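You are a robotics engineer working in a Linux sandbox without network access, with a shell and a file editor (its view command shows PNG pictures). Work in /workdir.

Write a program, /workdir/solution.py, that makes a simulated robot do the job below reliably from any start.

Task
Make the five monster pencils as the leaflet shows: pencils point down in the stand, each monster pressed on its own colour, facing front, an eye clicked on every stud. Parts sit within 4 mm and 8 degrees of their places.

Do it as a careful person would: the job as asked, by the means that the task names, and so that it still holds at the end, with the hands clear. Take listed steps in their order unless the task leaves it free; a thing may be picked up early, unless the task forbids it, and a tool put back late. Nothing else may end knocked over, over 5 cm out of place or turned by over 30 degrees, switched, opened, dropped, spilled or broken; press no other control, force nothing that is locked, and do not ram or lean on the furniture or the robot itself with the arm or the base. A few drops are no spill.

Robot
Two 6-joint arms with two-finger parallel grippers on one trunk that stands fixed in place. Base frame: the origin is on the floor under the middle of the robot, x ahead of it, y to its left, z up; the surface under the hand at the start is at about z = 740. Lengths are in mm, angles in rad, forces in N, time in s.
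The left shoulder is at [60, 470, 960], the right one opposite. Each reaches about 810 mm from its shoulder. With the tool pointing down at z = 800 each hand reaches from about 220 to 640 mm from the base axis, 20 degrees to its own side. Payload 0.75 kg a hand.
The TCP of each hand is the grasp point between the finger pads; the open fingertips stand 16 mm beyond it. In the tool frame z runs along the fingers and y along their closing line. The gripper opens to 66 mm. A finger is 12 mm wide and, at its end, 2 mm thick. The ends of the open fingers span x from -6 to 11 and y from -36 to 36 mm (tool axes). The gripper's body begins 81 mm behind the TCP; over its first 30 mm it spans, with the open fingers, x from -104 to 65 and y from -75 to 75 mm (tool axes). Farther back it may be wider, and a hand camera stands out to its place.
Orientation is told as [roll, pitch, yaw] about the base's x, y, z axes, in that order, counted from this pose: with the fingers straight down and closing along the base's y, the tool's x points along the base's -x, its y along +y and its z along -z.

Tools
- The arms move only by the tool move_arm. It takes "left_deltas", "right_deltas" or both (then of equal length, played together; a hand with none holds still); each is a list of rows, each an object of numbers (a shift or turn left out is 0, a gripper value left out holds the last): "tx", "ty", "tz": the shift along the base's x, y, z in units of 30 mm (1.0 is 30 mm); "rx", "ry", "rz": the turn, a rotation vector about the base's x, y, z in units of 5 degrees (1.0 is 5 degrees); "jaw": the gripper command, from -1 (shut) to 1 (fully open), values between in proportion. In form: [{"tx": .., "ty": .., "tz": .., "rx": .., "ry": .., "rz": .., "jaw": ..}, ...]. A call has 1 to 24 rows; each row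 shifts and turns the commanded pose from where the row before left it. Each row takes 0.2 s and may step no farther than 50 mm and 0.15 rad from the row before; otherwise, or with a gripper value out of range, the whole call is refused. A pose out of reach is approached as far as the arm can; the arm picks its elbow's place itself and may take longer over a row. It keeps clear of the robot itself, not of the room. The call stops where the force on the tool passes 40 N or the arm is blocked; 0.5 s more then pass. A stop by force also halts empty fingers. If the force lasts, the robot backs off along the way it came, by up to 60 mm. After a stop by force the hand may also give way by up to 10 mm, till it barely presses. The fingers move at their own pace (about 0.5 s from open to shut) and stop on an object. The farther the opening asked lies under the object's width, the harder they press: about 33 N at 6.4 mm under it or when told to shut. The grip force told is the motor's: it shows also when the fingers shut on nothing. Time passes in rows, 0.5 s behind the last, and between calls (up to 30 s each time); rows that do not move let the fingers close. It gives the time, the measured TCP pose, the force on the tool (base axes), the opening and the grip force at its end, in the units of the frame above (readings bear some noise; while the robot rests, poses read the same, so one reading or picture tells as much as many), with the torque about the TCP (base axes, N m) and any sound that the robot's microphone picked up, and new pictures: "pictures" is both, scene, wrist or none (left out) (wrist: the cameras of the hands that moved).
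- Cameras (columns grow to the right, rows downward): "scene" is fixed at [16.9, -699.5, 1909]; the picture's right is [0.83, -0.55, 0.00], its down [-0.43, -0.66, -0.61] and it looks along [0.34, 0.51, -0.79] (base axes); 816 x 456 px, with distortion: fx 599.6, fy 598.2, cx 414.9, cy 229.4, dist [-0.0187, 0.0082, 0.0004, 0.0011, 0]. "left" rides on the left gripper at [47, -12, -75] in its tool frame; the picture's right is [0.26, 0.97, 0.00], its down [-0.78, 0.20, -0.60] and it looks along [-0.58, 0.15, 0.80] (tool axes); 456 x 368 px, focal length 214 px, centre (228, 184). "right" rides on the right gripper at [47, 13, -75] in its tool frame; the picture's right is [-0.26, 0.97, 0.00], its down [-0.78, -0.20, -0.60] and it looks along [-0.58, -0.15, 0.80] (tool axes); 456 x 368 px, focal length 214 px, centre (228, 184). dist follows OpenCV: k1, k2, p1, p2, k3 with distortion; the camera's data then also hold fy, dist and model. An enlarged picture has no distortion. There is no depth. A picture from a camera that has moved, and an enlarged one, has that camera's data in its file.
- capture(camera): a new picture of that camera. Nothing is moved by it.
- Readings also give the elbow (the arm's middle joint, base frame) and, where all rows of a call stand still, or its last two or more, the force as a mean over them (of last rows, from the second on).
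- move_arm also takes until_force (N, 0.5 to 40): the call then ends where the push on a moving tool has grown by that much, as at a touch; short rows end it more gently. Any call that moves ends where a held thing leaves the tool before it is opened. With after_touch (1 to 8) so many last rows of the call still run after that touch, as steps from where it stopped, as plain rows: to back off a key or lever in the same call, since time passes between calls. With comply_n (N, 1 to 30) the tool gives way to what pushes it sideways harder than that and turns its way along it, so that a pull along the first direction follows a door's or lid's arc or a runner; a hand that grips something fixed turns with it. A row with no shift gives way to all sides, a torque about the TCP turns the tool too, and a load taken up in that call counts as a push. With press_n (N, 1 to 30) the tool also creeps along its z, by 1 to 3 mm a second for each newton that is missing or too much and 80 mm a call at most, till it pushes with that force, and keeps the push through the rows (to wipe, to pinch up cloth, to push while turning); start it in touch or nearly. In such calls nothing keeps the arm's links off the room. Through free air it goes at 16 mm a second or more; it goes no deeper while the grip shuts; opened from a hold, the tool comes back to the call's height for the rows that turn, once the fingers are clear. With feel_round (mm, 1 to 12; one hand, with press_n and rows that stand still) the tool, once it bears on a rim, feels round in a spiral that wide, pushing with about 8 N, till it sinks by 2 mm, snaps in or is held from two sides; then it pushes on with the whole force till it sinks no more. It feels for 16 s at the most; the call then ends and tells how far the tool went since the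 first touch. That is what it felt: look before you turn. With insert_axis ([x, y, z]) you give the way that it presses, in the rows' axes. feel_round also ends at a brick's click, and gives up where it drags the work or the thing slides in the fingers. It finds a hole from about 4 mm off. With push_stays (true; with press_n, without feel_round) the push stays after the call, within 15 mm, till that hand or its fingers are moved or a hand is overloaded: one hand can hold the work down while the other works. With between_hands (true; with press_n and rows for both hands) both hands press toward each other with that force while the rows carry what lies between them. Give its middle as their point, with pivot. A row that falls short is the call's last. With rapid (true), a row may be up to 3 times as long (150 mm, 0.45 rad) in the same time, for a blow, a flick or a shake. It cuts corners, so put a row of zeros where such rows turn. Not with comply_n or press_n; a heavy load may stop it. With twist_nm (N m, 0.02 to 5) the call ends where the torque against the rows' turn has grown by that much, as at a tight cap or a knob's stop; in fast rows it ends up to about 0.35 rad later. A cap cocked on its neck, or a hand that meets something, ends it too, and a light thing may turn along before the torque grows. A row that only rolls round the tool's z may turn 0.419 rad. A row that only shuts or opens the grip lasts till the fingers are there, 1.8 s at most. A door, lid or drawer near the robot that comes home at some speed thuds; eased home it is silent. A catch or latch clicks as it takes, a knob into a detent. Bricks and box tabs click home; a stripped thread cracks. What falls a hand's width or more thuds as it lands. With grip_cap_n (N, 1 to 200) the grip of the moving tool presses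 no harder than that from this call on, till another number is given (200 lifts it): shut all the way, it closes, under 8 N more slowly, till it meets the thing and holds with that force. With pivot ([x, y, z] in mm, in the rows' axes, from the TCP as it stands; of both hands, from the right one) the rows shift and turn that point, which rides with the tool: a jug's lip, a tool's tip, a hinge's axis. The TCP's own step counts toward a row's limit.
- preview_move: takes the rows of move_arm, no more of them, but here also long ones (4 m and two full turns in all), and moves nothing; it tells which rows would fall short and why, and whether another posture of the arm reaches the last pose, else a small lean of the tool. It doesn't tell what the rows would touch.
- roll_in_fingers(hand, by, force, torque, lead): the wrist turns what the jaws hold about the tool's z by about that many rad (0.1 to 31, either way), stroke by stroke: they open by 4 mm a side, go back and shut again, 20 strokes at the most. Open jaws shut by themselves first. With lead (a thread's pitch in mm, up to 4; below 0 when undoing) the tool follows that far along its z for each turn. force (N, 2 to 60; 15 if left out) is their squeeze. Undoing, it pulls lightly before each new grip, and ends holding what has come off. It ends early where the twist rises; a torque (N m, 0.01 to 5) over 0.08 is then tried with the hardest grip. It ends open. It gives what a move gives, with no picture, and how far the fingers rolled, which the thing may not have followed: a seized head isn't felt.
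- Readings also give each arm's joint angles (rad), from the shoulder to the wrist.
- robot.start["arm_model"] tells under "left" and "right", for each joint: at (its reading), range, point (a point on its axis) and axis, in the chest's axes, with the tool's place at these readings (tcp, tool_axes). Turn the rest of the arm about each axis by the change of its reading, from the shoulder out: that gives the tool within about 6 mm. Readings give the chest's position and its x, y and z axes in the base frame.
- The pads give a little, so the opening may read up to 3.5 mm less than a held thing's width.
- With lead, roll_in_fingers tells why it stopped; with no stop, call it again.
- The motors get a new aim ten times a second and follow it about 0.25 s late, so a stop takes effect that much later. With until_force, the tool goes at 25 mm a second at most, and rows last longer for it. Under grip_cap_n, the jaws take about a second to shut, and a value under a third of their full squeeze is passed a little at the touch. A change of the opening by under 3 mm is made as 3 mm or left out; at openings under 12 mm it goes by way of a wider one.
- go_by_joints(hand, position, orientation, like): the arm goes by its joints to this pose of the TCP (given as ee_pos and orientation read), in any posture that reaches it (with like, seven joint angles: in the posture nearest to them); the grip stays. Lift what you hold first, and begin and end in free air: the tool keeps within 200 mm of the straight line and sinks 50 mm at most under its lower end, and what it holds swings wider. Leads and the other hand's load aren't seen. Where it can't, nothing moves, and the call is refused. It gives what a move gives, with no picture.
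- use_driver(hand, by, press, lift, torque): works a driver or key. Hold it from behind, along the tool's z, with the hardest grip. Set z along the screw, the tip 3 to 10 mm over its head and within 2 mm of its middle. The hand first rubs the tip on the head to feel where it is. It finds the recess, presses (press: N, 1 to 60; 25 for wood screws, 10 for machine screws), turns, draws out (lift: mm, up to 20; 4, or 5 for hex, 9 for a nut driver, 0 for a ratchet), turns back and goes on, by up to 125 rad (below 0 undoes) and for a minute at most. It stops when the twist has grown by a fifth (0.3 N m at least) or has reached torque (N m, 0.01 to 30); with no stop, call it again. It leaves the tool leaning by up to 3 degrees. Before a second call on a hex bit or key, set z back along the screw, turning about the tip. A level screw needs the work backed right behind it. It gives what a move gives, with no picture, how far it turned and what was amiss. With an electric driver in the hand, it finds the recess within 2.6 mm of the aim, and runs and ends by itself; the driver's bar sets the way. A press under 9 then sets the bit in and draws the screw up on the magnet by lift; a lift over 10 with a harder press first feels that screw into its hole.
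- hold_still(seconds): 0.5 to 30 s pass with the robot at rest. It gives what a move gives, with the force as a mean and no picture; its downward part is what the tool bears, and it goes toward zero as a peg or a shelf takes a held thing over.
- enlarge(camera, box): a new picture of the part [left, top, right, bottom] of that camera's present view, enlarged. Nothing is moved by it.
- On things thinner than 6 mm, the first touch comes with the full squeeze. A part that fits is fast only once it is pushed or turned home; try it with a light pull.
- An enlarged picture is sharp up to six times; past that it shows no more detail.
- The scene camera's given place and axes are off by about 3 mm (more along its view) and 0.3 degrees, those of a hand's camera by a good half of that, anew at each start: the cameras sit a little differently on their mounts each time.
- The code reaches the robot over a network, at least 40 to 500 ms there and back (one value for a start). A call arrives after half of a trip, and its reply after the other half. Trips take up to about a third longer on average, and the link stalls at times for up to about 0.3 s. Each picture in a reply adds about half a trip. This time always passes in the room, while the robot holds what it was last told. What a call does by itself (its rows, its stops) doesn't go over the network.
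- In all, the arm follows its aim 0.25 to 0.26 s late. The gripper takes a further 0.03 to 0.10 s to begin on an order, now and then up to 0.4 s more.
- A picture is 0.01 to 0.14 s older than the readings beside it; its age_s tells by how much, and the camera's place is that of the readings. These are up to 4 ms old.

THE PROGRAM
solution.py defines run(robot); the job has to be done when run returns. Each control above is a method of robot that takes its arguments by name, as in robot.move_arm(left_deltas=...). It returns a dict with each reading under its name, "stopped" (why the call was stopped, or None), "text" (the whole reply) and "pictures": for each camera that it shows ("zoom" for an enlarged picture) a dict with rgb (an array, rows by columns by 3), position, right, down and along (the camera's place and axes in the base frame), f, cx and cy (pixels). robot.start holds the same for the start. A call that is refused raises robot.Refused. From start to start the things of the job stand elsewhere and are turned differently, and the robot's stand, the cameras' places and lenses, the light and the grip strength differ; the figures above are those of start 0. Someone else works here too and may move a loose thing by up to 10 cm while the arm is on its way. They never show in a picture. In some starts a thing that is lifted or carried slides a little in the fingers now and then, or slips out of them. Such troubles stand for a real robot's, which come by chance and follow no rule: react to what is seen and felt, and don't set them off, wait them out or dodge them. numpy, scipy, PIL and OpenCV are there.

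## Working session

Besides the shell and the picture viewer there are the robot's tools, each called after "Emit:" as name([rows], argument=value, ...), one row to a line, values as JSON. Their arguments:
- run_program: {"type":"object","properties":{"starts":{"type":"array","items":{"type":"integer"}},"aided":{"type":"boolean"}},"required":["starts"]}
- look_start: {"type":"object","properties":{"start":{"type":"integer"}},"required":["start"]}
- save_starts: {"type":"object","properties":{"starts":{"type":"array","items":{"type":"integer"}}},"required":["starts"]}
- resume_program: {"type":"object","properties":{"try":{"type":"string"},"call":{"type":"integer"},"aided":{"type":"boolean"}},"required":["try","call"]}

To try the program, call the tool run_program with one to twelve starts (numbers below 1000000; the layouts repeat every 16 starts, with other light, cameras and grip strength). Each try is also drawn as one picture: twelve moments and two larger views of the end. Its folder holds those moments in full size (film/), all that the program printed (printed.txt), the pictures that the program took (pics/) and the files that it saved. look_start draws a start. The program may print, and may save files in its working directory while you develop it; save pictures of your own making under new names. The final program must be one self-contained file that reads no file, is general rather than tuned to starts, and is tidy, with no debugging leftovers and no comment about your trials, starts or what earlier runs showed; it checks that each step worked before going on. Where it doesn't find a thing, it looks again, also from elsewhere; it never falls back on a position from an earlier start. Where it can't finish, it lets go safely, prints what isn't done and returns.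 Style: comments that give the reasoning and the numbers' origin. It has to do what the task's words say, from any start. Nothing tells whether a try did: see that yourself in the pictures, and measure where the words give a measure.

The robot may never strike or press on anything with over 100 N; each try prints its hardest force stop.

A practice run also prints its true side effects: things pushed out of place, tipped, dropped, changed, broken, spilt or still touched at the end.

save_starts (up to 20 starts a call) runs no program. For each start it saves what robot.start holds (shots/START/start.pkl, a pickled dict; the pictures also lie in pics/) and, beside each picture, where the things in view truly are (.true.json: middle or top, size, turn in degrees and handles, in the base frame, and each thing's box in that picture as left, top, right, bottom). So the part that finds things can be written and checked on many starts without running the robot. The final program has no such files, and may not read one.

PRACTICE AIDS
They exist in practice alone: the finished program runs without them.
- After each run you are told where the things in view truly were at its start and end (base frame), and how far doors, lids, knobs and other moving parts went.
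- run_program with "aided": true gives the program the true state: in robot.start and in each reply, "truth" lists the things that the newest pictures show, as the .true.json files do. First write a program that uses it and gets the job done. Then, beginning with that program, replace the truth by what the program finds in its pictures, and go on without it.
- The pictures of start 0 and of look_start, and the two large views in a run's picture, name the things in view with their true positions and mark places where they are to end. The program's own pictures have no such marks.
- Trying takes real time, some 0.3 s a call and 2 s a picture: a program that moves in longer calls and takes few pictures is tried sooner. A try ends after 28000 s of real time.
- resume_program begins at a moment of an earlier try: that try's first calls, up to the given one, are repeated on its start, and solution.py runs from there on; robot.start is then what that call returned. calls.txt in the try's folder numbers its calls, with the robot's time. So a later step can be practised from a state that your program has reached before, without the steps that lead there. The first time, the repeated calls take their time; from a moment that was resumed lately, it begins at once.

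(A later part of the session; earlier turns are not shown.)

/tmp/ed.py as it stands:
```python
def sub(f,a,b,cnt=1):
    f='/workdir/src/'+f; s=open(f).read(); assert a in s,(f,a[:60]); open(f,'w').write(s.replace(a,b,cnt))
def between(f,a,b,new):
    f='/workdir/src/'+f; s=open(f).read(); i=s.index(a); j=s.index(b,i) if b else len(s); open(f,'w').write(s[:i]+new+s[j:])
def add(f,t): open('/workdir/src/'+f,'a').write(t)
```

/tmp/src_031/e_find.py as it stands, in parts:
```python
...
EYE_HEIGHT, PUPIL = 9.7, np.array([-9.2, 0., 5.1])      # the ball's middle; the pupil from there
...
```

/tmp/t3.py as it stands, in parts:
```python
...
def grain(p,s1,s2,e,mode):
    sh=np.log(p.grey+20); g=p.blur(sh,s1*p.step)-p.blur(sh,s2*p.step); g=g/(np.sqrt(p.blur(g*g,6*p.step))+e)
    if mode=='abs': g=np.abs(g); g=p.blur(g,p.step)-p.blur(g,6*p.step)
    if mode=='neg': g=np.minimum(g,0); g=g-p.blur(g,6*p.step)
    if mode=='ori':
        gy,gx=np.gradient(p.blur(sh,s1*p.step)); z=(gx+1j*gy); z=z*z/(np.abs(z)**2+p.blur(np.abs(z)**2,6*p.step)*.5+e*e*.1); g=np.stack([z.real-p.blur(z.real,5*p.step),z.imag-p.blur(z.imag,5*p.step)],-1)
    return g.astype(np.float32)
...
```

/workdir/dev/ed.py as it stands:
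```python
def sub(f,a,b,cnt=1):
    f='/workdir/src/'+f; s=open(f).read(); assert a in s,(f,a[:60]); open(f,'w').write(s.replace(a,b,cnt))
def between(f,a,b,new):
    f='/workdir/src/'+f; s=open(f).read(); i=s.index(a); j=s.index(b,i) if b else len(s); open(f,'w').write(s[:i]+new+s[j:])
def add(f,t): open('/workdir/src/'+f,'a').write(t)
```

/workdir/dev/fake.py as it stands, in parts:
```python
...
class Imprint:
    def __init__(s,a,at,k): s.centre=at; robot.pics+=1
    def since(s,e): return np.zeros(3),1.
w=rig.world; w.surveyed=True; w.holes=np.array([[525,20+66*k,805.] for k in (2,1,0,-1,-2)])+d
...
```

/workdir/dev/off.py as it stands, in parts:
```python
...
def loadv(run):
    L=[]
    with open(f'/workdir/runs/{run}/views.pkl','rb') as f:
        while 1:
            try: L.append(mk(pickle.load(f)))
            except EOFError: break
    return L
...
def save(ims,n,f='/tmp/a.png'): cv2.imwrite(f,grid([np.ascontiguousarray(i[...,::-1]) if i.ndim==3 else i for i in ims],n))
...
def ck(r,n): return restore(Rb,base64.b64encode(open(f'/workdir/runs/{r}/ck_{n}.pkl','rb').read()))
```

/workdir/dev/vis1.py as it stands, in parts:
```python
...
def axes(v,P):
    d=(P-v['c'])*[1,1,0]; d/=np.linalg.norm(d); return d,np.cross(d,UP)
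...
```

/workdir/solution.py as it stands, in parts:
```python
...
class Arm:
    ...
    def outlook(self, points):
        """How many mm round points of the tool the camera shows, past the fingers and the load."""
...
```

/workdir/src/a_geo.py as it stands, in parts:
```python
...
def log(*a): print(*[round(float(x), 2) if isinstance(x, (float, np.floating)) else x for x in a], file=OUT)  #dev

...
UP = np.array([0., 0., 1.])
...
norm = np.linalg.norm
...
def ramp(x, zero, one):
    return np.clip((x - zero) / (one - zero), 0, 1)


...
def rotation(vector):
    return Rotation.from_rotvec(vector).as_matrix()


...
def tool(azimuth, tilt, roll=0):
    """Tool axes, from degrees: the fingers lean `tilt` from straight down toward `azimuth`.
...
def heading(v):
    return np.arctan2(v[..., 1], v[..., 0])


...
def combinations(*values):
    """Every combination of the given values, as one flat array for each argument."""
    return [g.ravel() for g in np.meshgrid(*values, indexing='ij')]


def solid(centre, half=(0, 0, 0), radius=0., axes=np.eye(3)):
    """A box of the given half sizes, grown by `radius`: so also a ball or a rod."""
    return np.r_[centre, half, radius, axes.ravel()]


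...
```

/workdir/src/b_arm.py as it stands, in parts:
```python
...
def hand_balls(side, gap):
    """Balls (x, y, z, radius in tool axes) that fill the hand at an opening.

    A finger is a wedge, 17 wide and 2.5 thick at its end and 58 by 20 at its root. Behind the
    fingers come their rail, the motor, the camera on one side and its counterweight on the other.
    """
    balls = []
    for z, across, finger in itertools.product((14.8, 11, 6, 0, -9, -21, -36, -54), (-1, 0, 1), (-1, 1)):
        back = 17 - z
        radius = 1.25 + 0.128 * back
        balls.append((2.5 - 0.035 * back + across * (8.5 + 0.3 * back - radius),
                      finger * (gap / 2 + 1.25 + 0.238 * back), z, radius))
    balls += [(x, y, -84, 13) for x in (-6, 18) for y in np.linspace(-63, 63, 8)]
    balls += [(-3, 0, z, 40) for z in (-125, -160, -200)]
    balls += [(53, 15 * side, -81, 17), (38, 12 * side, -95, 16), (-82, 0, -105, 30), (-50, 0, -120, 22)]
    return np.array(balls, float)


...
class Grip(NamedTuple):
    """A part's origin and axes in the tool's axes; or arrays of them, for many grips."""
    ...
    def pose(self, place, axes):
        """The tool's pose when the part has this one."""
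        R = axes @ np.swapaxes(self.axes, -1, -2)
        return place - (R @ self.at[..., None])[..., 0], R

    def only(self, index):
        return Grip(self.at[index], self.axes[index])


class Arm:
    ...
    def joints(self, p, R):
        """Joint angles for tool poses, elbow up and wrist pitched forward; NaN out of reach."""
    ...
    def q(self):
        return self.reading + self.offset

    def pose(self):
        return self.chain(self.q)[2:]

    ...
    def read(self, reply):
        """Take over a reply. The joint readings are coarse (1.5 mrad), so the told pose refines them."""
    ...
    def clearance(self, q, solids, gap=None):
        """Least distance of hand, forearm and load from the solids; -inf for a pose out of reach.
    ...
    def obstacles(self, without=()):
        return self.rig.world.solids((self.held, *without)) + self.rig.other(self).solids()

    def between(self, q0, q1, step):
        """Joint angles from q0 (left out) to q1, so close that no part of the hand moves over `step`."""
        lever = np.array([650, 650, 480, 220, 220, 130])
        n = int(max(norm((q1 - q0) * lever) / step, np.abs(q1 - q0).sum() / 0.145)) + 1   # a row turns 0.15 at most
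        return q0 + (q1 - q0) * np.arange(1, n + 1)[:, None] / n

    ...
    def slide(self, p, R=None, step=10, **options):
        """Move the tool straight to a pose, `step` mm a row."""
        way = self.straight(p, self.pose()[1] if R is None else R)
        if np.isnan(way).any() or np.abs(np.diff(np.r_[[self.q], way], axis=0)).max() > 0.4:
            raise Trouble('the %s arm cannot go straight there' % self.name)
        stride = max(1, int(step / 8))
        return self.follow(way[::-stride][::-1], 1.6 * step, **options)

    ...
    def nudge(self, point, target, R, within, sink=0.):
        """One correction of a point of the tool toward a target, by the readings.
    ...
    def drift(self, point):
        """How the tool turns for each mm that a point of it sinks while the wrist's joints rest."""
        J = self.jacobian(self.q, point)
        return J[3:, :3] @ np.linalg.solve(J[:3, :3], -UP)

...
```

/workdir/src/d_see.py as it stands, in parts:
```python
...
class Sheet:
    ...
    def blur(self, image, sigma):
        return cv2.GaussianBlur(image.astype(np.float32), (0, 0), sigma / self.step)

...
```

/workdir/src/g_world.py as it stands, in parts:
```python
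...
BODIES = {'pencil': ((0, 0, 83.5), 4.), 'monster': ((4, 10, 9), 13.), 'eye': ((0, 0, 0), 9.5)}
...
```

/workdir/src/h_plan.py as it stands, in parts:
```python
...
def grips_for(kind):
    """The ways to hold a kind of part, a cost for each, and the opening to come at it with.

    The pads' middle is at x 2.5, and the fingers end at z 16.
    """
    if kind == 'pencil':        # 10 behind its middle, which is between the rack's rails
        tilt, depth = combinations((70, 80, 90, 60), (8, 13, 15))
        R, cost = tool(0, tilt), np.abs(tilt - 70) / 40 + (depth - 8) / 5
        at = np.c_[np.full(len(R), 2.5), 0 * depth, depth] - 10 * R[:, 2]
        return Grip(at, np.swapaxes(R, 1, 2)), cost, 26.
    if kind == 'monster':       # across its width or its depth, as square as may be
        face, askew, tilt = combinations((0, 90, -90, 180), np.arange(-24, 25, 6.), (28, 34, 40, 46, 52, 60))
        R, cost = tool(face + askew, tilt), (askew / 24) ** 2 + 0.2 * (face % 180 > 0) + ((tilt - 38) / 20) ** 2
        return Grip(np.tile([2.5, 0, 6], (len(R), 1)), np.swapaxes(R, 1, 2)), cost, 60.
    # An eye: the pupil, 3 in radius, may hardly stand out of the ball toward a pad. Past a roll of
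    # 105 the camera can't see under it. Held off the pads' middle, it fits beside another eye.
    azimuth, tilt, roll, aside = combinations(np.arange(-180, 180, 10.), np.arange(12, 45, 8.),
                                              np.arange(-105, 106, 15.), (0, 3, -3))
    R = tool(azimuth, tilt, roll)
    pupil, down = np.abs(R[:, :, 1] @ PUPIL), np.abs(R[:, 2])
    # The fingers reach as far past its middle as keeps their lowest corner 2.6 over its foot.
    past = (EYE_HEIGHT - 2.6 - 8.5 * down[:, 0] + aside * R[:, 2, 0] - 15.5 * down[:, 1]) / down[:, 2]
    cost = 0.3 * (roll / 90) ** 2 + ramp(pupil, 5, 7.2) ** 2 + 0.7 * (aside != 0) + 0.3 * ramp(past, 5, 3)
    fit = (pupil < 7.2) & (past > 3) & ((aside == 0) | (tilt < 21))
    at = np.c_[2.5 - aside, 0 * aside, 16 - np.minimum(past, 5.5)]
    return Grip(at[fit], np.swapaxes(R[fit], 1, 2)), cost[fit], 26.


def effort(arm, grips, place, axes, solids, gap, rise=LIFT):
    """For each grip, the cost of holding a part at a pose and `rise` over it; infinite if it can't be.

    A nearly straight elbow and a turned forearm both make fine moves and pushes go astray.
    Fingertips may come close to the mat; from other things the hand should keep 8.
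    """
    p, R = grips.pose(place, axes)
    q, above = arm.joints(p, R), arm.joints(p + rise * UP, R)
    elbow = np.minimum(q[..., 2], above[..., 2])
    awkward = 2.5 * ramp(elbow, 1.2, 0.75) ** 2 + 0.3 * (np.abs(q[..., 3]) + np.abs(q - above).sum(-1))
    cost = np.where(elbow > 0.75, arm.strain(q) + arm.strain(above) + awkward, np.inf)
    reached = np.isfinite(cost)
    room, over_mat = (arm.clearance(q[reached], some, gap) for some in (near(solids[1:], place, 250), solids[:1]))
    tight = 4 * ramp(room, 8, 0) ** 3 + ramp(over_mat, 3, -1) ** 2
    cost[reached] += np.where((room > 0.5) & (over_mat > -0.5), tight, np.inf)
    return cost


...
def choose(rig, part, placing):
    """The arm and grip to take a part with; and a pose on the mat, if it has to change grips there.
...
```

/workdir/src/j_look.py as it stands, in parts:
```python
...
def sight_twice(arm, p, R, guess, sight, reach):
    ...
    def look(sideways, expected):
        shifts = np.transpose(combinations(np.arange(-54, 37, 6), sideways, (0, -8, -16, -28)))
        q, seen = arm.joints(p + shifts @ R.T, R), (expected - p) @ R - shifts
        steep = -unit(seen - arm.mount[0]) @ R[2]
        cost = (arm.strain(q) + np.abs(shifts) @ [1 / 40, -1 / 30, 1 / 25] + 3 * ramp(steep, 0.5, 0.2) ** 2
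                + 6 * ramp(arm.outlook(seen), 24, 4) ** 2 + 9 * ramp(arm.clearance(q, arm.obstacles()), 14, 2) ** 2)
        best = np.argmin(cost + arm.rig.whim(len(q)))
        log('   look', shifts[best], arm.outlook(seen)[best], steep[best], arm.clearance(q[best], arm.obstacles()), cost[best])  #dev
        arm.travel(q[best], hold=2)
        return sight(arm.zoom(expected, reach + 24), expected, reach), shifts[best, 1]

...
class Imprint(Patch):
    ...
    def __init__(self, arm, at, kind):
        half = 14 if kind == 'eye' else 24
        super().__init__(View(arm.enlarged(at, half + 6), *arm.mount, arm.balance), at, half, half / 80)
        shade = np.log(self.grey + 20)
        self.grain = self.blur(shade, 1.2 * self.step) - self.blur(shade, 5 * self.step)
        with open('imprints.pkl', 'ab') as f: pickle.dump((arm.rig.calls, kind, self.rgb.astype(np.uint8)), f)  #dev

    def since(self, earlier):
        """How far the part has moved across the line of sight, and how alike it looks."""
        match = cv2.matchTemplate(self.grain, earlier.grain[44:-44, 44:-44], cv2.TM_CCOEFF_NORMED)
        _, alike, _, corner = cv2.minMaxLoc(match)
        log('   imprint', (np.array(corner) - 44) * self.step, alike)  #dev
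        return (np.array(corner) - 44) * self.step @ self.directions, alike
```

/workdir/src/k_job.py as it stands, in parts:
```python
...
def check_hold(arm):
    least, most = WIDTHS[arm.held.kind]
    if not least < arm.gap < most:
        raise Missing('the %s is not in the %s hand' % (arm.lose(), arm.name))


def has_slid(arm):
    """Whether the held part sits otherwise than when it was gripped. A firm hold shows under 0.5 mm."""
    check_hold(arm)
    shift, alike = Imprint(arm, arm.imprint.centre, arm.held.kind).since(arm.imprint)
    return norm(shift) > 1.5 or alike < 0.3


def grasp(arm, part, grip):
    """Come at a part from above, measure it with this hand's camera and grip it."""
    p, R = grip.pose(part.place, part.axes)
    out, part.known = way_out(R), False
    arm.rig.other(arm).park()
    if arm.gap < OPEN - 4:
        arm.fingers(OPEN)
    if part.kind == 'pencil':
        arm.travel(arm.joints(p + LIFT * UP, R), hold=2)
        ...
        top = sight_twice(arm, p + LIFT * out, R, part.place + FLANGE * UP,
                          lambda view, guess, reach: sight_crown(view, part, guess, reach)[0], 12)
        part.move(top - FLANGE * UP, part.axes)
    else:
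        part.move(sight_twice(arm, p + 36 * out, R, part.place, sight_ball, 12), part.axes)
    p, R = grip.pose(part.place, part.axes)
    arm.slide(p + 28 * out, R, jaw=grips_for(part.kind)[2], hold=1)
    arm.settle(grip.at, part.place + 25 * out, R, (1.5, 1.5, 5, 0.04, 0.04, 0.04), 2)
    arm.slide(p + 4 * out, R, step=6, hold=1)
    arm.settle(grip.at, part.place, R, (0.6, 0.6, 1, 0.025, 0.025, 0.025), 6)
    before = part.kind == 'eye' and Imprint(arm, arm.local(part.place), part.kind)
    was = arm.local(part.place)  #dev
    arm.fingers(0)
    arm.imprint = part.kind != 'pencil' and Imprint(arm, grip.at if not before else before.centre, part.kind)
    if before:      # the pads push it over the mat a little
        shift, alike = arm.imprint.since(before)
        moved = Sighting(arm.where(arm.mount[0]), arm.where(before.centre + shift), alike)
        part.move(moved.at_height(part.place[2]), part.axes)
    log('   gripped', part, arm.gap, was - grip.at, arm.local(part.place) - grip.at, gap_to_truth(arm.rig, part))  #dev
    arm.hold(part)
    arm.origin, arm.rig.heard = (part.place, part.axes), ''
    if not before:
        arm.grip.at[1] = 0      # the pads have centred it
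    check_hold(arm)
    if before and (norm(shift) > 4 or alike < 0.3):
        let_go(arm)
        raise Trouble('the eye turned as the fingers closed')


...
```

```bash
cd /workdir; cat > /tmp/e3.py <<'EOF'
exec(open('/workdir/dev/ed.py').read())
sub('b_arm.py','A finger is a wedge, 17 wide and 2.5 thick','A finger is a wedge, 12 wide and 2.5 thick')
sub('b_arm.py','(8.5 + 0.3 * back - radius)','(5.7 + 0.33 * back - radius)')
between('h_plan.py',"    # An eye: the pupil","def effort(",'''    # An eye: a pad had better miss the pupil, 3 in radius. Past a roll of 105 the camera can't see
    # under the eye. The fingers reach as far past its middle as keeps their lowest corner 2.8 over its foot.
    azimuth, tilt, roll = combinations(np.arange(-180, 180, 10.), np.arange(12, 53, 8.), np.arange(-105, 106, 15.))
    R = tool(azimuth, tilt, roll)
    past = (EYE_HEIGHT - 2.8 - np.abs(R[:, 2, :2]) @ [6, 16.5]) / -R[:, 2, 2]
    cost = 0.3 * (roll / 90) ** 2 + 1.2 * ramp(np.abs(R[:, :, 1] @ PUPIL), 6, 9.2) ** 2 + 0.3 * ramp(past, 5, 3)
    at, fit = np.c_[np.full(len(R), 2.5), 0 * past, 16 - np.minimum(past, 5.5)], past > 3.2
    return Grip(at[fit], np.swapaxes(R[fit], 1, 2)), cost[fit], 28.


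''')
between('j_look.py',"        self.grain = self.blur","        with open('imprints","""        grain = self.blur(shade, 0.8 * self.step) - self.blur(shade, 2.5 * self.step)
        self.grain = grain / (np.sqrt(self.blur(grain ** 2, 6 * self.step)) + 0.005)       # alike in sun and shade
""")
between('j_look.py',"    def since(self, earlier)",None,'''    def since(self, earlier):
        """How far the part has moved across the line of sight; how alike it looks there, and where it was."""
        match = cv2.matchTemplate(self.grain, earlier.grain[40:-40, 40:-40], cv2.TM_CCOEFF_NORMED)
        _, alike, _, corner = cv2.minMaxLoc(match)
        log('   imprint', (np.array(corner) - 40) * self.step, alike, match[36:45, 36:45].max())  #dev
        return (np.array(corner) - 40) * self.step @ self.directions, alike, match[36:45, 36:45].max()


''')
between('k_job.py','    """Whether the held part sits otherwise',"def grasp",'''    """Whether the held part sits otherwise than when it was gripped.

    Should this keep happening, the light is the likelier cause; then the touch has to tell.
    """
    check_hold(arm)
    _, alike, unmoved = Imprint(arm, arm.imprint.centre, arm.held.kind).since(arm.imprint)
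    return unmoved < 0.45 * alike and arm.rig.failures < 4


''')
sub('k_job.py',"shift, alike = arm.imprint.since(before)","shift, alike, _ = arm.imprint.since(before)")
sub('k_job.py',"(norm(shift) > 4 or alike < 0.3)","(norm(shift) > 3.5 or alike < 0.2)")
sub('k_job.py',"arm.slide(p + 4 * out, R, step=6, hold=1)","arm.slide(p + 6 * out, R, step=6, hold=1)")
s=open('/workdir/dev/fake.py').read(); open('/workdir/dev/fake.py','w').write(s.replace("return np.zeros(3),1.","return np.zeros(3),1.,1."))
EOF
python3 /tmp/e3.py; python3 build.py; cat > /tmp/t1.py <<'EOF'
exec(open('/workdir/dev/off.py').read())
rig=ck('031_start71',773); w=rig.world; G,like,gap=grips_for('eye'); print(len(like))
for a in rig.arms: a.gap=66
for (X,Y) in ((525,20),(525,70),(525,86),(525,120),(525,-46),(525,54),(525,4),(525,-12),(475,-12),(475,20)):
    out=[]
    for stud in (0,1):
      c=np.array([X,Y+(11.5,-11.5)[stud],961.]); nb=[solid(np.zeros(3)),solid(np.array([X,Y-(11.5,-11.5)[stud],961.]),radius=9.5), solid(np.array([X,Y,929.]),*BODIES['monster'])]
      for dy in (66,-66): nb+=[solid(np.array([X,Y+dy,929.]),*BODIES['monster'])]
      nb+=[solid(np.array([X,Y+66+k,961.]),radius=9.5) for k in (11.5,-11.5)]
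      C=np.array([like+effort(a,G,c,np.eye(3),nb,gap,32) for a in rig.arms]); s,i=np.unravel_index(C.argmin(),C.shape); a=rig.arms[s]; g=G.only(i); q=a.joints(*g.pose(c,np.eye(3)))
      out.append('%.1f %s az %d tilt %d slant %d el %.2f room %.1f'%(C.min(),a.name[0],np.degrees(heading(g.axes[2])),np.degrees(np.arccos(-g.axes[2,2])),np.degrees(g.axes[1,2]),q[2],a.clearance(q,nb,gap)[0]) if np.isfinite(C.min()) else '-')
    print((X,Y),*out,sep=' | ')
EOF
python3 /tmp/t1.py
```

```text
792
(525, 20) | 1.5 l az -70 tilt 44 slant 0 el 1.16 room 5.6 | 1.3 r az 59 tilt 52 slant 0 el 1.24 room 4.8
(525, 70) | 1.3 l az -70 tilt 36 slant 0 el 1.19 room 6.7 | 1.9 l az -80 tilt 44 slant 0 el 1.15 room 5.2
(525, 86) | 1.2 l az -70 tilt 36 slant 0 el 1.24 room 6.7 | 1.8 l az -80 tilt 44 slant 0 el 1.21 room 5.2
(525, 120) | 1.2 l az -70 tilt 27 slant 0 el 1.19 room 6.5 | 1.7 l az -80 tilt 36 slant 0 el 1.18 room 6.0
(525, -46) | 2.1 r az 80 tilt 52 slant 0 el 1.20 room 4.5 | 1.3 r az 59 tilt 44 slant 0 el 1.34 room 4.2
(525, 54) | 1.4 l az -70 tilt 44 slant 0 el 1.29 room 5.6 | 1.7 r az 59 tilt 52 slant 0 el 1.08 room 4.8
(525, 4) | 1.8 l az -70 tilt 44 slant 0 el 1.10 room 5.6 | 1.4 r az 59 tilt 52 slant 0 el 1.30 room 4.8
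(525, -12) | 2.2 l az -70 tilt 44 slant 0 el 1.02 room 5.6 | 1.3 r az 59 tilt 44 slant 0 el 1.21 room 4.2
(475, -12) | 1.3 l az -70 tilt 44 slant 0 el 1.28 room 5.6 | 1.2 r az 70 tilt 36 slant 0 el 1.22 room 6.7
(475, 20) | 1.2 l az -70 tilt 36 slant 0 el 1.25 room 6.7 | 1.2 r az 59 tilt 44 slant 0 el 1.30 room 4.2
```

```bash
cd /workdir; (python3 dev/fake.py 0 & python3 dev/fake.py 6; wait); for n in 0 6; do echo $n staged $(grep -c "choose.*array" /tmp/fake$n.txt) maxcost $(grep "grip .*cost" /tmp/fake$n.txt | awk '{print $NF}' | sort -n | tail -4) look $(grep "look " /tmp/fake$n.txt | awk '{print $NF}' | sort -n | tail -3); grep -E "TROUBLE|Error|line |MARGIN|OVERLAP|BLOCKED|NO CLICK|attempts" /tmp/fake$n.txt | head; done; grep "grip .*cost\|choose.*array" /tmp/fake0.txt | cut -c1-100; grep -A12 "hover 0" /tmp/fake0.txt | head -14 | cut -c1-100
```

```text
0 calls 888 sim 2205 pics 172 cpu 68 undone 0
6 calls 898 sim 2292 pics 172 cpu 71 undone 0
0 staged 3 maxcost 2.84 3.0 3.5 3.62 look 0.52 0.54 0.81
MARGIN 8.06
6 staged 3 maxcost 2.25 2.33 2.4 2.51 look 0.59 0.59 0.89
  grip green pencil left az 0.0 tilt 70.0 slant 0.0 xz -0.94 cost 1.11
  grip purple pencil left az 0.0 tilt 80.0 slant 0.0 xz -0.98 cost 2.84
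  grip orange pencil left az 0.0 tilt 70.0 slant 0.0 xz -0.94 cost 0.87
  grip blue pencil left az 0.0 tilt 80.0 slant 0.0 xz -0.98 cost 1.73
  grip red pencil left az 0.0 tilt 80.0 slant 0.0 xz -0.98 cost 3.5
  choose 2.64 inf (array([430., -20., 776.]), np.float64(-60.0))
  grip green monster right az 90.0 tilt 28.0 slant 0.0 xz -0.47 cost 0.97
  grip green monster left az 0.0 tilt 28.0 slant 0.0 xz -0.47 cost 0.67
  choose 2.93 6.68 (array([360.,  60., 776.]), np.float64(90.0))
  grip purple monster right az 0.0 tilt 34.0 slant 0.0 xz -0.56 cost 0.64
  grip purple monster left az -78.0 tilt 40.0 slant 0.0 xz -0.64 cost 1.3
  grip orange monster right az 72.0 tilt 52.0 slant 0.0 xz -0.79 cost 2.82
  grip blue monster right az 78.0 tilt 46.0 slant 0.0 xz -0.72 cost 1.63
  grip red monster right az 78.0 tilt 40.0 slant 0.0 xz -0.64 cost 1.38
  grip white eye left az -50.0 tilt 44.0 slant 0.0 xz -0.69 cost 2.46
  grip white eye left az -80.0 tilt 52.0 slant 0.0 xz -0.79 cost 3.62
  choose 2.81 inf (array([360. , -20. , 758.7]), np.float64(60.0))
  grip white eye right az 40.0 tilt 12.0 slant 0.0 xz -0.21 cost 0.21
  grip white eye left az -70.0 tilt 36.0 slant 0.0 xz -0.59 cost 1.59
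  grip white eye right az 70.0 tilt 52.0 slant 0.0 xz -0.79 cost 2.82
  grip white eye right az 70.0 tilt 52.0 slant 0.0 xz -0.79 cost 3.0
  grip white eye right az 10.0 tilt 44.0 slant 0.0 xz -0.69 cost 1.5
  grip white eye right az -10.0 tilt 44.0 slant 0.0 xz -0.69 cost 1.19
  grip white eye right az 70.0 tilt 44.0 slant 0.0 xz -0.69 cost 2.19
   hover 0 None None
    down [ 3.4 -2.2 27.3] [-0.3 -0.9 -0.3] lag 0.35 [0 0 0]
    down [ 2.4 -2.  12.1] [ 0.2 -1.6  0.4] lag 0.35 [0 0 0]
    down [-0.1 -0.2  4.9] [ 0.7 -0.8  0.6] lag 0.36 [0 0 0]
   relaxed [525.7 149.7 962.5] 0.72 [0 0 0] 17.3 None
   opened [0. 0. 0.] 24.8 None
    draw [-0.3  0.7  0. ] 1.62 [0.1 0.  0.2] [0 0 0]
    draw [-0.1  0.1  0. ] 6.43 [ 0.  -0.1  0.3] [0 0 0]
    draw [-0.3  0.3  0. ] 10.37 [ 0.  -0.1  0.5] [0 0 0]
    draw [-0.2  0.1  0. ] 14.99 [ 0.  -0.1  0.7] [0 0 0]
   left [0. 0. 0.] 1.0 None None None
== press_eye purple monster time 1458.6
  face right [ 432.  -120.   758.7] 0.54
--
```

```bash
cd /workdir; cat > /tmp/e4.py <<'EOF'
exec(open('/workdir/dev/ed.py').read())
between('k_job.py',"    arm.slide(target + (free + 22) * UP - R @ point","        off, before =","""    drift = arm.drift(point)        # allowed for beforehand, so that the wrist can rest on the way down
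    start = rotation(-drift * (free + 22)) @ R
    arm.slide(target + (free + 22) * UP - start @ point, start, step=8, hold=1)
    lags, waited = [], 0
    for _ in range(40):
""")
between('k_job.py',"        # The wrist is set early","        height, lag =","""        arm.nudge(point, target, rotation(-drift * max(off[2] - sink, 0)) @ R, (aside, aside, 1, 0.025, 0.025, 0.03), sink)
""")
EOF
python3 /tmp/e4.py; python3 build.py; python3 dev/fake.py 4; grep -A7 "hover 0" /tmp/fake4.txt | head -16 | cut -c1-100; (sleep 5; for p in "1 2" "5 7" "11 15" "0 6"; do for n in $p; do nice python3 dev/fake.py $n & done; wait; done > /tmp/fakeout.txt 2>&1) > /dev/null 2>&1 &
```

```text
Trouble: camera does not face
4 calls 934 sim 2326 pics 168 cpu 70 undone 0
   hover 0 None None
    down [-0.1  0.  26.5] [-1.5 -3.4 -0. ] lag 0.5 [0 0 0]
    down [-0.   0.  21.4] [-1.2 -2.7 -0. ] lag 0.5 [0 0 0]
    down [-0.   0.  16.3] [-0.9 -2.1 -0. ] lag 0.5 [0 0 0]
    down [-0.   0.  11.2] [-0.6 -1.4 -0. ] lag 0.5 [0 0 0]
    down [-0.   0.   8.8] [-0.5 -1.1 -0. ] lag 0.5 [0 0 0]
    down [-0.   0.   6.3] [-0.4 -0.8 -0. ] lag 0.5 [0 0 0]
    down [-0.   0.   3.8] [-0.2 -0.4 -0. ] lag 0.5 [0 0 0]
--
   hover 0 None None
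    down [-0.1  0.1 26.6] [-2.1 -3.  -0. ] lag 0.47 [0 0 0]
    down [-0.   0.  21.6] [-1.7 -2.5 -0. ] lag 0.47 [0 0 0]
    down [-0.   0.  16.4] [-1.3 -1.9 -0. ] lag 0.47 [0 0 0]
    down [-0.   0.  11.4] [-0.9 -1.4 -0. ] lag 0.47 [0 0 0]
    down [-0.   0.   8.9] [-0.7 -1.1 -0. ] lag 0.47 [0 0 0]
    down [-0.   0.   6.4] [-0.5 -0.8 -0. ] lag 0.47 [0 0 0]
```

```bash
cd /workdir; grep -B9 "TROUBLE" /tmp/fake4.txt | cut -c1-120;  grep -B24 "TROUBLE" /tmp/fake4.txt | grep "grip\|look"; grep -n "MARGIN" -B3 -A1 /tmp/fake4.txt | cut -c1-100 | head -20
```

```text
== press_eye red monster time 1974.4
  face right [ 277.  -100.   758.7] 0.41
  travel left [ 308.1  406.6 1049.2] 0 room 28.58
  travel right [ 278.  -115.1  803.6] 0 room 17.81
  choose 2.03 2.03 None
  grip white eye left az -110.0 tilt 52.0 slant 0.0 xz -0.79 cost 2.03
  travel right [ 308.1 -406.6 1049.2] 0 room 26.35
   look [-54  40   0] -19.32 0.75 [11.7] 6.38
  travel left [ 311.4 -122.3  843.3] 2 room 11.75
TROUBLE camera does not face 827
  grip white eye left az -110.0 tilt 52.0 slant 0.0 xz -0.79 cost 2.03
   look [-54  40   0] -19.32 0.75 [11.7] 6.38
```

```bash
cd /workdir; pkill -f "dev/fake.py"; sleep 1; pkill -f "dev/fake.py"; sleep 1; pkill -f "dev/fake.py"; sleep 1; pkill -f "dev/fake.py"; cat > /tmp/e4.py <<'EOF'
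exec(open('/workdir/dev/ed.py').read())
sub('j_look.py',"(0, -8, -16, -28)))","(0, -8, -16, -28, -44, -62)))")
sub('j_look.py',"6 * ramp(arm.outlook(seen), 24, 4) ** 2","24 * ramp(arm.outlook(seen), 24, -16) ** 2")
EOF
python3 /tmp/e4.py; python3 build.py; cp solution.py /tmp/sol_033.py; (for p in "4 0" "1 2" "5 7" "11 15"; do for n in $p; do nice python3 dev/fake.py $n & done; wait; done > /tmp/fakeout.txt 2>&1) > /dev/null 2>&1 &
sleep 1; echo started
```

```text
started
```

Emit:
run_program(starts=[96,100,103,107], aided=true)

```text
start 96: the program ran to its end; ended at 1379 s after 495 calls; force stops 1, the hardest at 40 N; side effects: none; picture: runs/033_start96/film.png
truly, at the start (base frame, mm): class pencil middle [507.0, 347.0, 767.0], turned -90.0 degrees; class pencil middle [507.0, 233.0, 767.0], turned -90.0 degrees; class pencil middle [507.0, 385.0, 767.0], turned -90.0 degrees; class pencil middle [507.0, 309.0, 767.0], turned -90.0 degrees; class pencil middle [507.0, 271.0, 767.0], turned -90.0 degrees; knitted monster middle [530.0, -242.0, 792.0], turned -81.0 degrees; snap-on eye middle [442.0, -101.0, 758.0], turned -98.0 degrees; knitted monster middle [615.0, -205.0, 792.0], turned -90.0 degrees; snap-on eye middle [432.0, -172.0, 758.0], turned -107.0 degrees; snap-on eye middle [432.0, -223.0, 758.0], turned -126.0 degrees; knitted monster middle [530.0, -317.0, 792.0], turned -93.0 degrees; snap-on eye middle [432.0, -276.0, 758.0], turned -97.0 degrees; snap-on eye middle [377.0, -145.0, 758.0], turned -126.0 degrees; knitted monster middle [615.0, -355.0, 792.0], turned -104.0 degrees; snap-on eye middle [377.0, -199.0, 758.0], turned -50.0 degrees; knitted monster middle [615.0, -280.0, 792.0], turned -85.0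 degrees
truly, at the end (base frame, mm): class pencil middle [537.0, 157.0, 842.0], turned -83.0 degrees; class pencil middle [546.0, 95.0, 842.0], turned -115.0 degrees; class pencil middle [552.0, 29.0, 842.0], turned -83.0 degrees; class pencil middle [560.0, -39.0, 842.0], turned -143.0 degrees; class pencil middle [568.0, -102.0, 842.0], turned -83.0 degrees; knitted monster middle [570.0, -232.0, 792.0], turned -110.0 degrees; snap-on eye middle [473.0, -96.0, 758.0], turned -95.0 degrees; knitted monster middle [652.0, -191.0, 792.0], turned -87.0 degrees; snap-on eye middle [466.0, -167.0, 758.0], turned -104.0 degrees; snap-on eye middle [469.0, -219.0, 758.0], turned -123.0 degrees; knitted monster middle [573.0, -307.0, 792.0], turned -91.0 degrees; snap-on eye middle [472.0, -271.0, 758.0], turned -95.0 degrees; snap-on eye middle [410.0, -143.0, 758.0], turned -124.0 degrees; knitted monster middle [660.0, -341.0, 792.0], turned -100.0 degrees; snap-on eye middle [413.0, -197.0, 758.0], turned -47.0 degrees; knitted monster middle [656.0, -266.0, 792.0], turned -82.0 degrees
Trouble: the green monster is not as it should be
Trouble: the right arm was stopped: stopped in row 16 (right hand): the force on the tool passed its limit at 40 N (the readings are from after the stop); the commanded pose is now the measured one
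Trouble: the green monster is not as it should be
Trouble: the green monster is not as it should be
Trouble: the green monster is not as it should be

start 100: the program ran to its end; ended at 1399 s after 540 calls; force stops 0; side effects: none; picture: runs/033_start100/film.png
truly, at the start (base frame, mm): class pencil middle [407.0, 497.0, 767.0], turned -90.0 degrees; class pencil middle [407.0, 383.0, 767.0], turned -90.0 degrees; class pencil middle [407.0, 535.0, 767.0], turned -90.0 degrees; class pencil middle [407.0, 459.0, 767.0], turned -90.0 degrees; class pencil middle [407.0, 421.0, 767.0], turned -90.0 degrees; knitted monster middle [430.0, -92.0, 792.0], turned -81.0 degrees; snap-on eye middle [332.0, 30.0, 758.0], turned -65.0 degrees; knitted monster middle [515.0, -55.0, 792.0], turned -90.0 degrees; snap-on eye middle [332.0, -22.0, 758.0], turned -107.0 degrees; snap-on eye middle [336.0, -62.0, 758.0], turned -25.0 degrees; knitted monster middle [430.0, -167.0, 792.0], turned -93.0 degrees; snap-on eye middle [348.0, -141.0, 758.0], turned 70.0 degrees; snap-on eye middle [277.0, 5.0, 758.0], turned -126.0 degrees; knitted monster middle [515.0, -205.0, 792.0], turned -104.0 degrees; snap-on eye middle [277.0, -49.0, 758.0], turned -50.0 degrees; knitted monster middle [515.0, -130.0, 792.0], turned -85.0 degrees
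truly, at the end (base frame, mm): class pencil middle [427.0, 304.0, 842.0], turned -100.0 degrees; class pencil middle [424.0, 238.0, 842.0], turned -91.0 degrees; class pencil middle [423.0, 174.0, 842.0], turned -60.0 degrees; class pencil middle [422.0, 104.0, 842.0], turned -95.0 degrees; class pencil middle [423.0, 39.0, 842.0], turned -90.0 degrees; knitted monster middle [431.0, 308.0, 929.0], turned -91.0 degrees; snap-on eye middle [332.0, 30.0, 758.0], turned -65.0 degrees; knitted monster middle [276.0, 117.0, 776.0], turned -64.0 degrees; snap-on eye middle [332.0, -22.0, 758.0], turned -107.0 degrees; snap-on eye middle [335.0, -62.0, 758.0], turned -25.0 degrees; knitted monster middle [430.0, -167.0, 792.0], turned -94.0 degrees; snap-on eye middle [277.0, 5.0, 758.0], turned -126.0 degrees; knitted monster middle [515.0, -205.0, 792.0], turned -104.0 degrees; snap-on eye middle [277.0, -49.0, 758.0], turned -50.0 degrees; knitted monster middle [515.0, -130.0, 792.0], turned -85.0 degrees; monster pencil stand middle [425.0, 170.0, 777.0], turned -90.0 degrees
CRASH

start 103: the program ran to its end; ended at 4085 s after 1987 calls; force stops 0; side effects: none; picture: runs/033_start103/film.png
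truly, at the start (base frame, mm): class pencil middle [407.0, 347.0, 767.0], turned -90.0 degrees; class pencil middle [407.0, 233.0, 767.0], turned -90.0 degrees; class pencil middle [407.0, 385.0, 767.0], turned -90.0 degrees; class pencil middle [407.0, 309.0, 767.0], turned -90.0 degrees; class pencil middle [407.0, 271.0, 767.0], turned -90.0 degrees; knitted monster middle [430.0, -242.0, 792.0], turned -81.0 degrees; snap-on eye middle [332.0, -108.0, 758.0], turned 106.0 degrees; knitted monster middle [515.0, -205.0, 792.0], turned -90.0 degrees; snap-on eye middle [332.0, -172.0, 758.0], turned -107.0 degrees; snap-on eye middle [332.0, -223.0, 758.0], turned -126.0 degrees; knitted monster middle [430.0, -317.0, 792.0], turned -93.0 degrees; snap-on eye middle [336.0, -296.0, 758.0], turned -109.0 degrees; snap-on eye middle [277.0, -145.0, 758.0], turned -126.0 degrees; knitted monster middle [515.0, -355.0, 792.0], turned -104.0 degrees; snap-on eye middle [277.0, -199.0, 758.0], turned -50.0 degrees; knitted monster middle [515.0, -280.0, 792.0], turned -85.0 degrees
truly, at the end (base frame, mm): class pencil middle [427.0, 19.0, 842.0], turned -90.0 degrees; class pencil middle [426.0, -49.0, 842.0], turned -103.0 degrees; class pencil middle [425.0, -116.0, 842.0], turned -120.0 degrees; knitted monster middle [430.0, 158.0, 929.0], turned -86.0 degrees; snap-on eye middle [284.0, 190.0, 758.0], turned -180.0 degrees; knitted monster middle [434.0, 88.0, 929.0], turned -89.0 degrees; snap-on eye middle [282.0, 190.0, 778.0], turned -155.0 degrees; knitted monster middle [428.0, -121.0, 929.0], turned -89.0 degrees; red jumper middle [433.0, -649.0, 767.0], its own corners (two of the hem, then the upper outer ends) [[442.0, -556.0, 745.0], [485.0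, -761.0, 742.0], [422.0, -670.0, 741.0], [410.0, -657.0, 741.0]], the middle of its top edge [505.0, -674.0, 742.0], 15% lying open
Trouble: the green monster does not click onto its pencil
Trouble: the green monster does not click onto its pencil
Trouble: the eye does not click onto the green monster
Trouble: the eye is not where it was
Trouble: the eye does not click onto the green monster
Trouble: the eye is not where it was
Trouble: the eye is not where it was
Trouble: the eye is not where it was
Trouble: the eye is not where it was
Trouble: the eye is not where it was

start 107: the program ran to its end; ended at 4652 s after 2506 calls; force stops 0; side effects: none; picture: runs/033_start107/film.png
truly, at the start (base frame, mm): class pencil middle [507.0, 447.0, 767.0], turned -90.0 degrees; class pencil middle [507.0, 333.0, 767.0], turned -90.0 degrees; class pencil middle [507.0, 485.0, 767.0], turned -90.0 degrees; class pencil middle [507.0, 409.0, 767.0], turned -90.0 degrees; class pencil middle [507.0, 371.0, 767.0], turned -90.0 degrees; knitted monster middle [530.0, -142.0, 792.0], turned -81.0 degrees; snap-on eye middle [432.0, -20.0, 758.0], turned -65.0 degrees; knitted monster middle [615.0, -105.0, 792.0], turned -90.0 degrees; snap-on eye middle [432.0, -72.0, 758.0], turned -107.0 degrees; snap-on eye middle [432.0, -123.0, 758.0], turned -126.0 degrees; knitted monster middle [530.0, -217.0, 792.0], turned -93.0 degrees; snap-on eye middle [422.0, -188.0, 758.0], turned 51.0 degrees; snap-on eye middle [377.0, -45.0, 758.0], turned -126.0 degrees; knitted monster middle [615.0, -255.0, 792.0], turned -104.0 degrees; snap-on eye middle [361.0, -98.0, 758.0], turned 159.0 degrees; knitted monster middle [615.0, -180.0, 792.0],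 turned -85.0 degrees
truly, at the end (base frame, mm): class pencil middle [521.0, 250.0, 842.0], turned -87.0 degrees; class pencil middle [521.0, 184.0, 842.0], turned -90.0 degrees; class pencil middle [521.0, 118.0, 842.0], turned -90.0 degrees; class pencil middle [526.0, 50.0, 842.0], turned -120.0 degrees; class pencil middle [528.0, -12.0, 842.0], turned -95.0 degrees; knitted monster middle [515.0, 247.0, 929.0], turned -98.0 degrees; snap-on eye middle [512.0, 169.0, 960.0], turned -89.0 degrees; knitted monster middle [514.0, 181.0, 929.0], turned -84.0 degrees; snap-on eye middle [510.0, 191.0, 961.0], turned -95.0 degrees; snap-on eye middle [529.0, 41.0, 960.0], turned -84.0 degrees; knitted monster middle [514.0, 115.0, 929.0], turned -85.0 degrees; snap-on eye middle [360.0, -50.0, 758.0], turned -24.0 degrees; snap-on eye middle [512.0, 246.0, 960.0], turned -96.0 degrees; knitted monster middle [529.0, 44.0, 929.0], turned -83.0 degrees; snap-on eye middle [511.0, 103.0, 960.0], turned -91.0 degrees; knitted monster middle [533.0, -13.0, 929.0], turned -88.0 degrees
Trouble: the orange monster does not click onto its pencil
Trouble: the orange monster has slid in the fingers
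Trouble: the orange monster does not click onto its pencil
Trouble: the thing at [526. 141. 932.] is not as expected
Trouble: the eye has slid in the fingers
Trouble: the eye does not click onto the blue monster
Trouble: the eye does not click onto the blue monster
Trouble: the eye does not click onto the blue monster
Trouble: the eye has slid in the fingers
Trouble: the eye does not click onto the red monster
```

```bash
cd /workdir; cat /tmp/fakeout.txt; tail -8 runs/033_start100/o.txt | cut -c1-160; echo; awk '/== press_monster/{c++} c>=1' runs/033_start96/o.txt | grep -v "CHECKP\|found\|  eyes" | cut -c1-170 | grep -v "travel.* 980\|travel.* 1010" | head -32
```

```text
0 calls 954 sim 2316 pics 172 cpu 66 undone 0
4 calls 910 sim 2256 pics 167 cpu 74 undone 0
2 calls 903 sim 2200 pics 167 cpu 68 undone 0
1 calls 877 sim 2127 pics 167 cpu 75 undone 0
5 calls 947 sim 2293 pics 172 cpu 63 undone 0
7 calls 831 sim 2081 pics 162 cpu 69 undone 0
11 calls 951 sim 2286 pics 172 cpu 179 undone 0
Trouble: camera does not face
15 calls 904 sim 2257 pics 168 cpu 191 undone 0
  File "solution.py", line 1549, in look
    best = np.argmin(cost + arm.rig.whim(len(q)))
    return _wrapfunc(a, 'argmin', axis=axis, out=out, **kwds)
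    return bound(*args, **kwds)
ValueError: attempt to get argmin of an empty sequence


== press_monster green monster time 1040.4
  face right [ 518.  -241.   811.5] 0.3
  travel right [ 523.6 -260.2  854.9] 1 room 15.6
  face right [ 527.  -239.3  789.5] 1.71
  travel right [ 428.7 -215.8  873.4] 1 room 8.97
   monster [ 529.5 -234.   795.3] 11.84 pair 0.0 scores 0.93 0.07 0.35 miss 3.3 lean [0. 0.] ([530.0, -242.0, 792.0], 9.0, 0)
TROUBLE the green monster is not as it should be 386
    draw [-0.9  0.2  0. ] 4.16 [ 0.3 -0.1  0.6] [ 7.   7.9 -4.8]
    draw [-1.7 -0.8  0. ] 8.87 [0.1 0.3 1. ] [ 4.8  4.4 -5.6]
    draw [ 0.  -2.2  0. ] 16.37 [ 0.7 -0.   1.5] [ 6.7  9.  -4. ]
    draw [-0.2 -0.6  0. ] 21.48 [ 0.8 -0.1  2.6] [ 7.   7.4 -3.8]
    draw [ 0.1 -1.6  0. ] 27.74 [ 0.5 -0.   3.5] [ 7.3  9.6 -4.9]
    draw [-0.6  0.3  0. ] 32.95 [ 0.8 -0.6  4. ] [ 6.3  7.9 -4.7]
    draw [ 1.3 -1.4  0. ] 39.67 [ 1.3 -0.7  4.3] [ 6.3  7.3 -4.7]
    draw [-0.  -1.5  0. ] 45.92 [ 1.2 -0.7  5.2] [ 6.   7.2 -4.1]
== press_monster green monster time 1082.0
  face right [ 527.  -239.3  811.5] 0.54
  travel right [ 506.2 -252.7  852.4] 1 room 30.76
  face right [ 533.  -242.7  789.5] 0.68
  travel right [ 473.9 -236.5  795.7] 0 room 4.37
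    >> 399 stopped in row 16 (right hand): the force on the tool passed its limit at 40 N (the readings are from after the stop); the commanded pose is now the measured o
TROUBLE the right arm was stopped: stopped in row 16 (right hand): the force on the tool passed its limit at 40 N (the readings are from after the stop); the commanded po
    draw [-3.6 -1.9  0. ] -0.18 [-0.7  1.1  0.3] [-1.5  0.  -4.6]
    draw [-1.2 -2.5  0. ] 1.51 [-0.7  0.6 -0.2] [ 1.9  1.2 -5.3]
    draw [1.7 0.3 0. ] 7.17 [-0.1 -0.  -0.1] [ 4.8  4.4 -5.3]
    draw [1.5 0.6 0. ] 11.94 [ 0.1 -0.3 -0. ] [10.5  7.7 -5.1]
    draw [ 1.6 -0.5  0. ] 15.15 [-0.2 -0.5 -0.4] [10.2  6.5 -5. ]
    draw [-0.6  0.4  0. ] 19.68 [ 0.2 -0.1 -0.9] [ 9.9  6.6 -5.2]
    draw [-0.4 -2.5  0. ] 23.69 [-0.4 -0.1 -0.6] [ 7.3  5.3 -5.6]
    draw [-0.2 -1.4  0. ] 28.0 [-0.3 -0.1 -0.5] [ 3.9  3.  -4.7]
    draw [-1.1  1.1  0. ] 33.21 [ 0.2  0.2 -0.4] [ 4.1  3.9 -5.3]
    draw [0.7 0.5 0. ] 39.82 [ 0.1 -0.2  0.2] [ 8.5  5.6 -4.1]
```

```bash
cd /workdir; ls runs/033_start96 | grep ck | tr '\n' ' '; sed -n '/^def face/,/^def inspect_pencil/p' src/j_look.py | grep -n "travel" ; cat > /tmp/t1.py <<'EOF'
exec(open('/workdir/dev/off.py').read())
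n=sorted(int(x[3:-4]) for x in os.listdir('/workdir/runs/033_start96') if x.startswith('ck_'))
V=[v for v in loadv('033_start96') if v.tag.startswith('monster')]
rig=ck('033_start96',[k for k in n if k>386][0]); w=rig.world; arm=rig.arms[1]
print([ (v.call) for v in V]); 
v=[v for v in V if v.call>394][0]; (p,R),gap=v.hands[1]; q=arm.joints(p,R); print(p,gap,arm.gap,[round(arm.clearance(q,[s])[0]) for s in arm.obstacles()])
print(w.level,[ (m.colour,m.place) for m in w.monsters.values()],[e.place for e in w.eyes])
save([cv2.resize(v.rgb,None,fx=.7,fy=.7) for v in V],4)
EOF
python3 /tmp/t1.py
```

```text
ck_145.pkl ck_148.pkl ck_200.pkl ck_204.pkl ck_251.pkl ck_254.pkl ck_307.pkl ck_312.pkl ck_370.pkl ck_378.pkl ck_395.pkl ck_441.pkl ck_448.pkl ck_485.pkl ck_87.pkl 20:    arm.travel(q, hold=2, jaw=OPEN)
[382, 386, 398, 444, 448, 450, 453, 488, 492]
[ 500.8 -193.6  791.7] 64.8 65.9 [21, 216, 4, 146, 481, 482, 368, 370, 519, 520, 444, 445, 406, 407, 3, 75, 54, 121, 83, 287, 225, 155, 92, 29, -7, 55, 32, 100, 62, 74, 65, 105, 60, 118, 107, 51, 111, 688, 660, 621, 569, 575, 577, 576, 624, 631, 608, 629]
746.5 [('green', array([ 527. , -239.3,  789.5])), ('purple', array([ 608. , -199. ,  789.5])), ('orange', array([ 518. , -310. ,  789.5])), ('blue', array([ 608. , -349. ,  789.5])), ('red', array([ 605. , -271. ,  789.5]))] [array([439.2, -98. , 756.2]), array([ 430.2, -274. ,  756.2]), array([ 375.2, -246. ,  756.2]), array([ 430.2, -168. ,  756.2]), array([ 375.2, -301. ,  756.2]), array([ 377.2, -203. ,  756.2]), array([ 432.2, -217. ,  756.2]), array([ 376.2, -140. ,  756.2])]
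```

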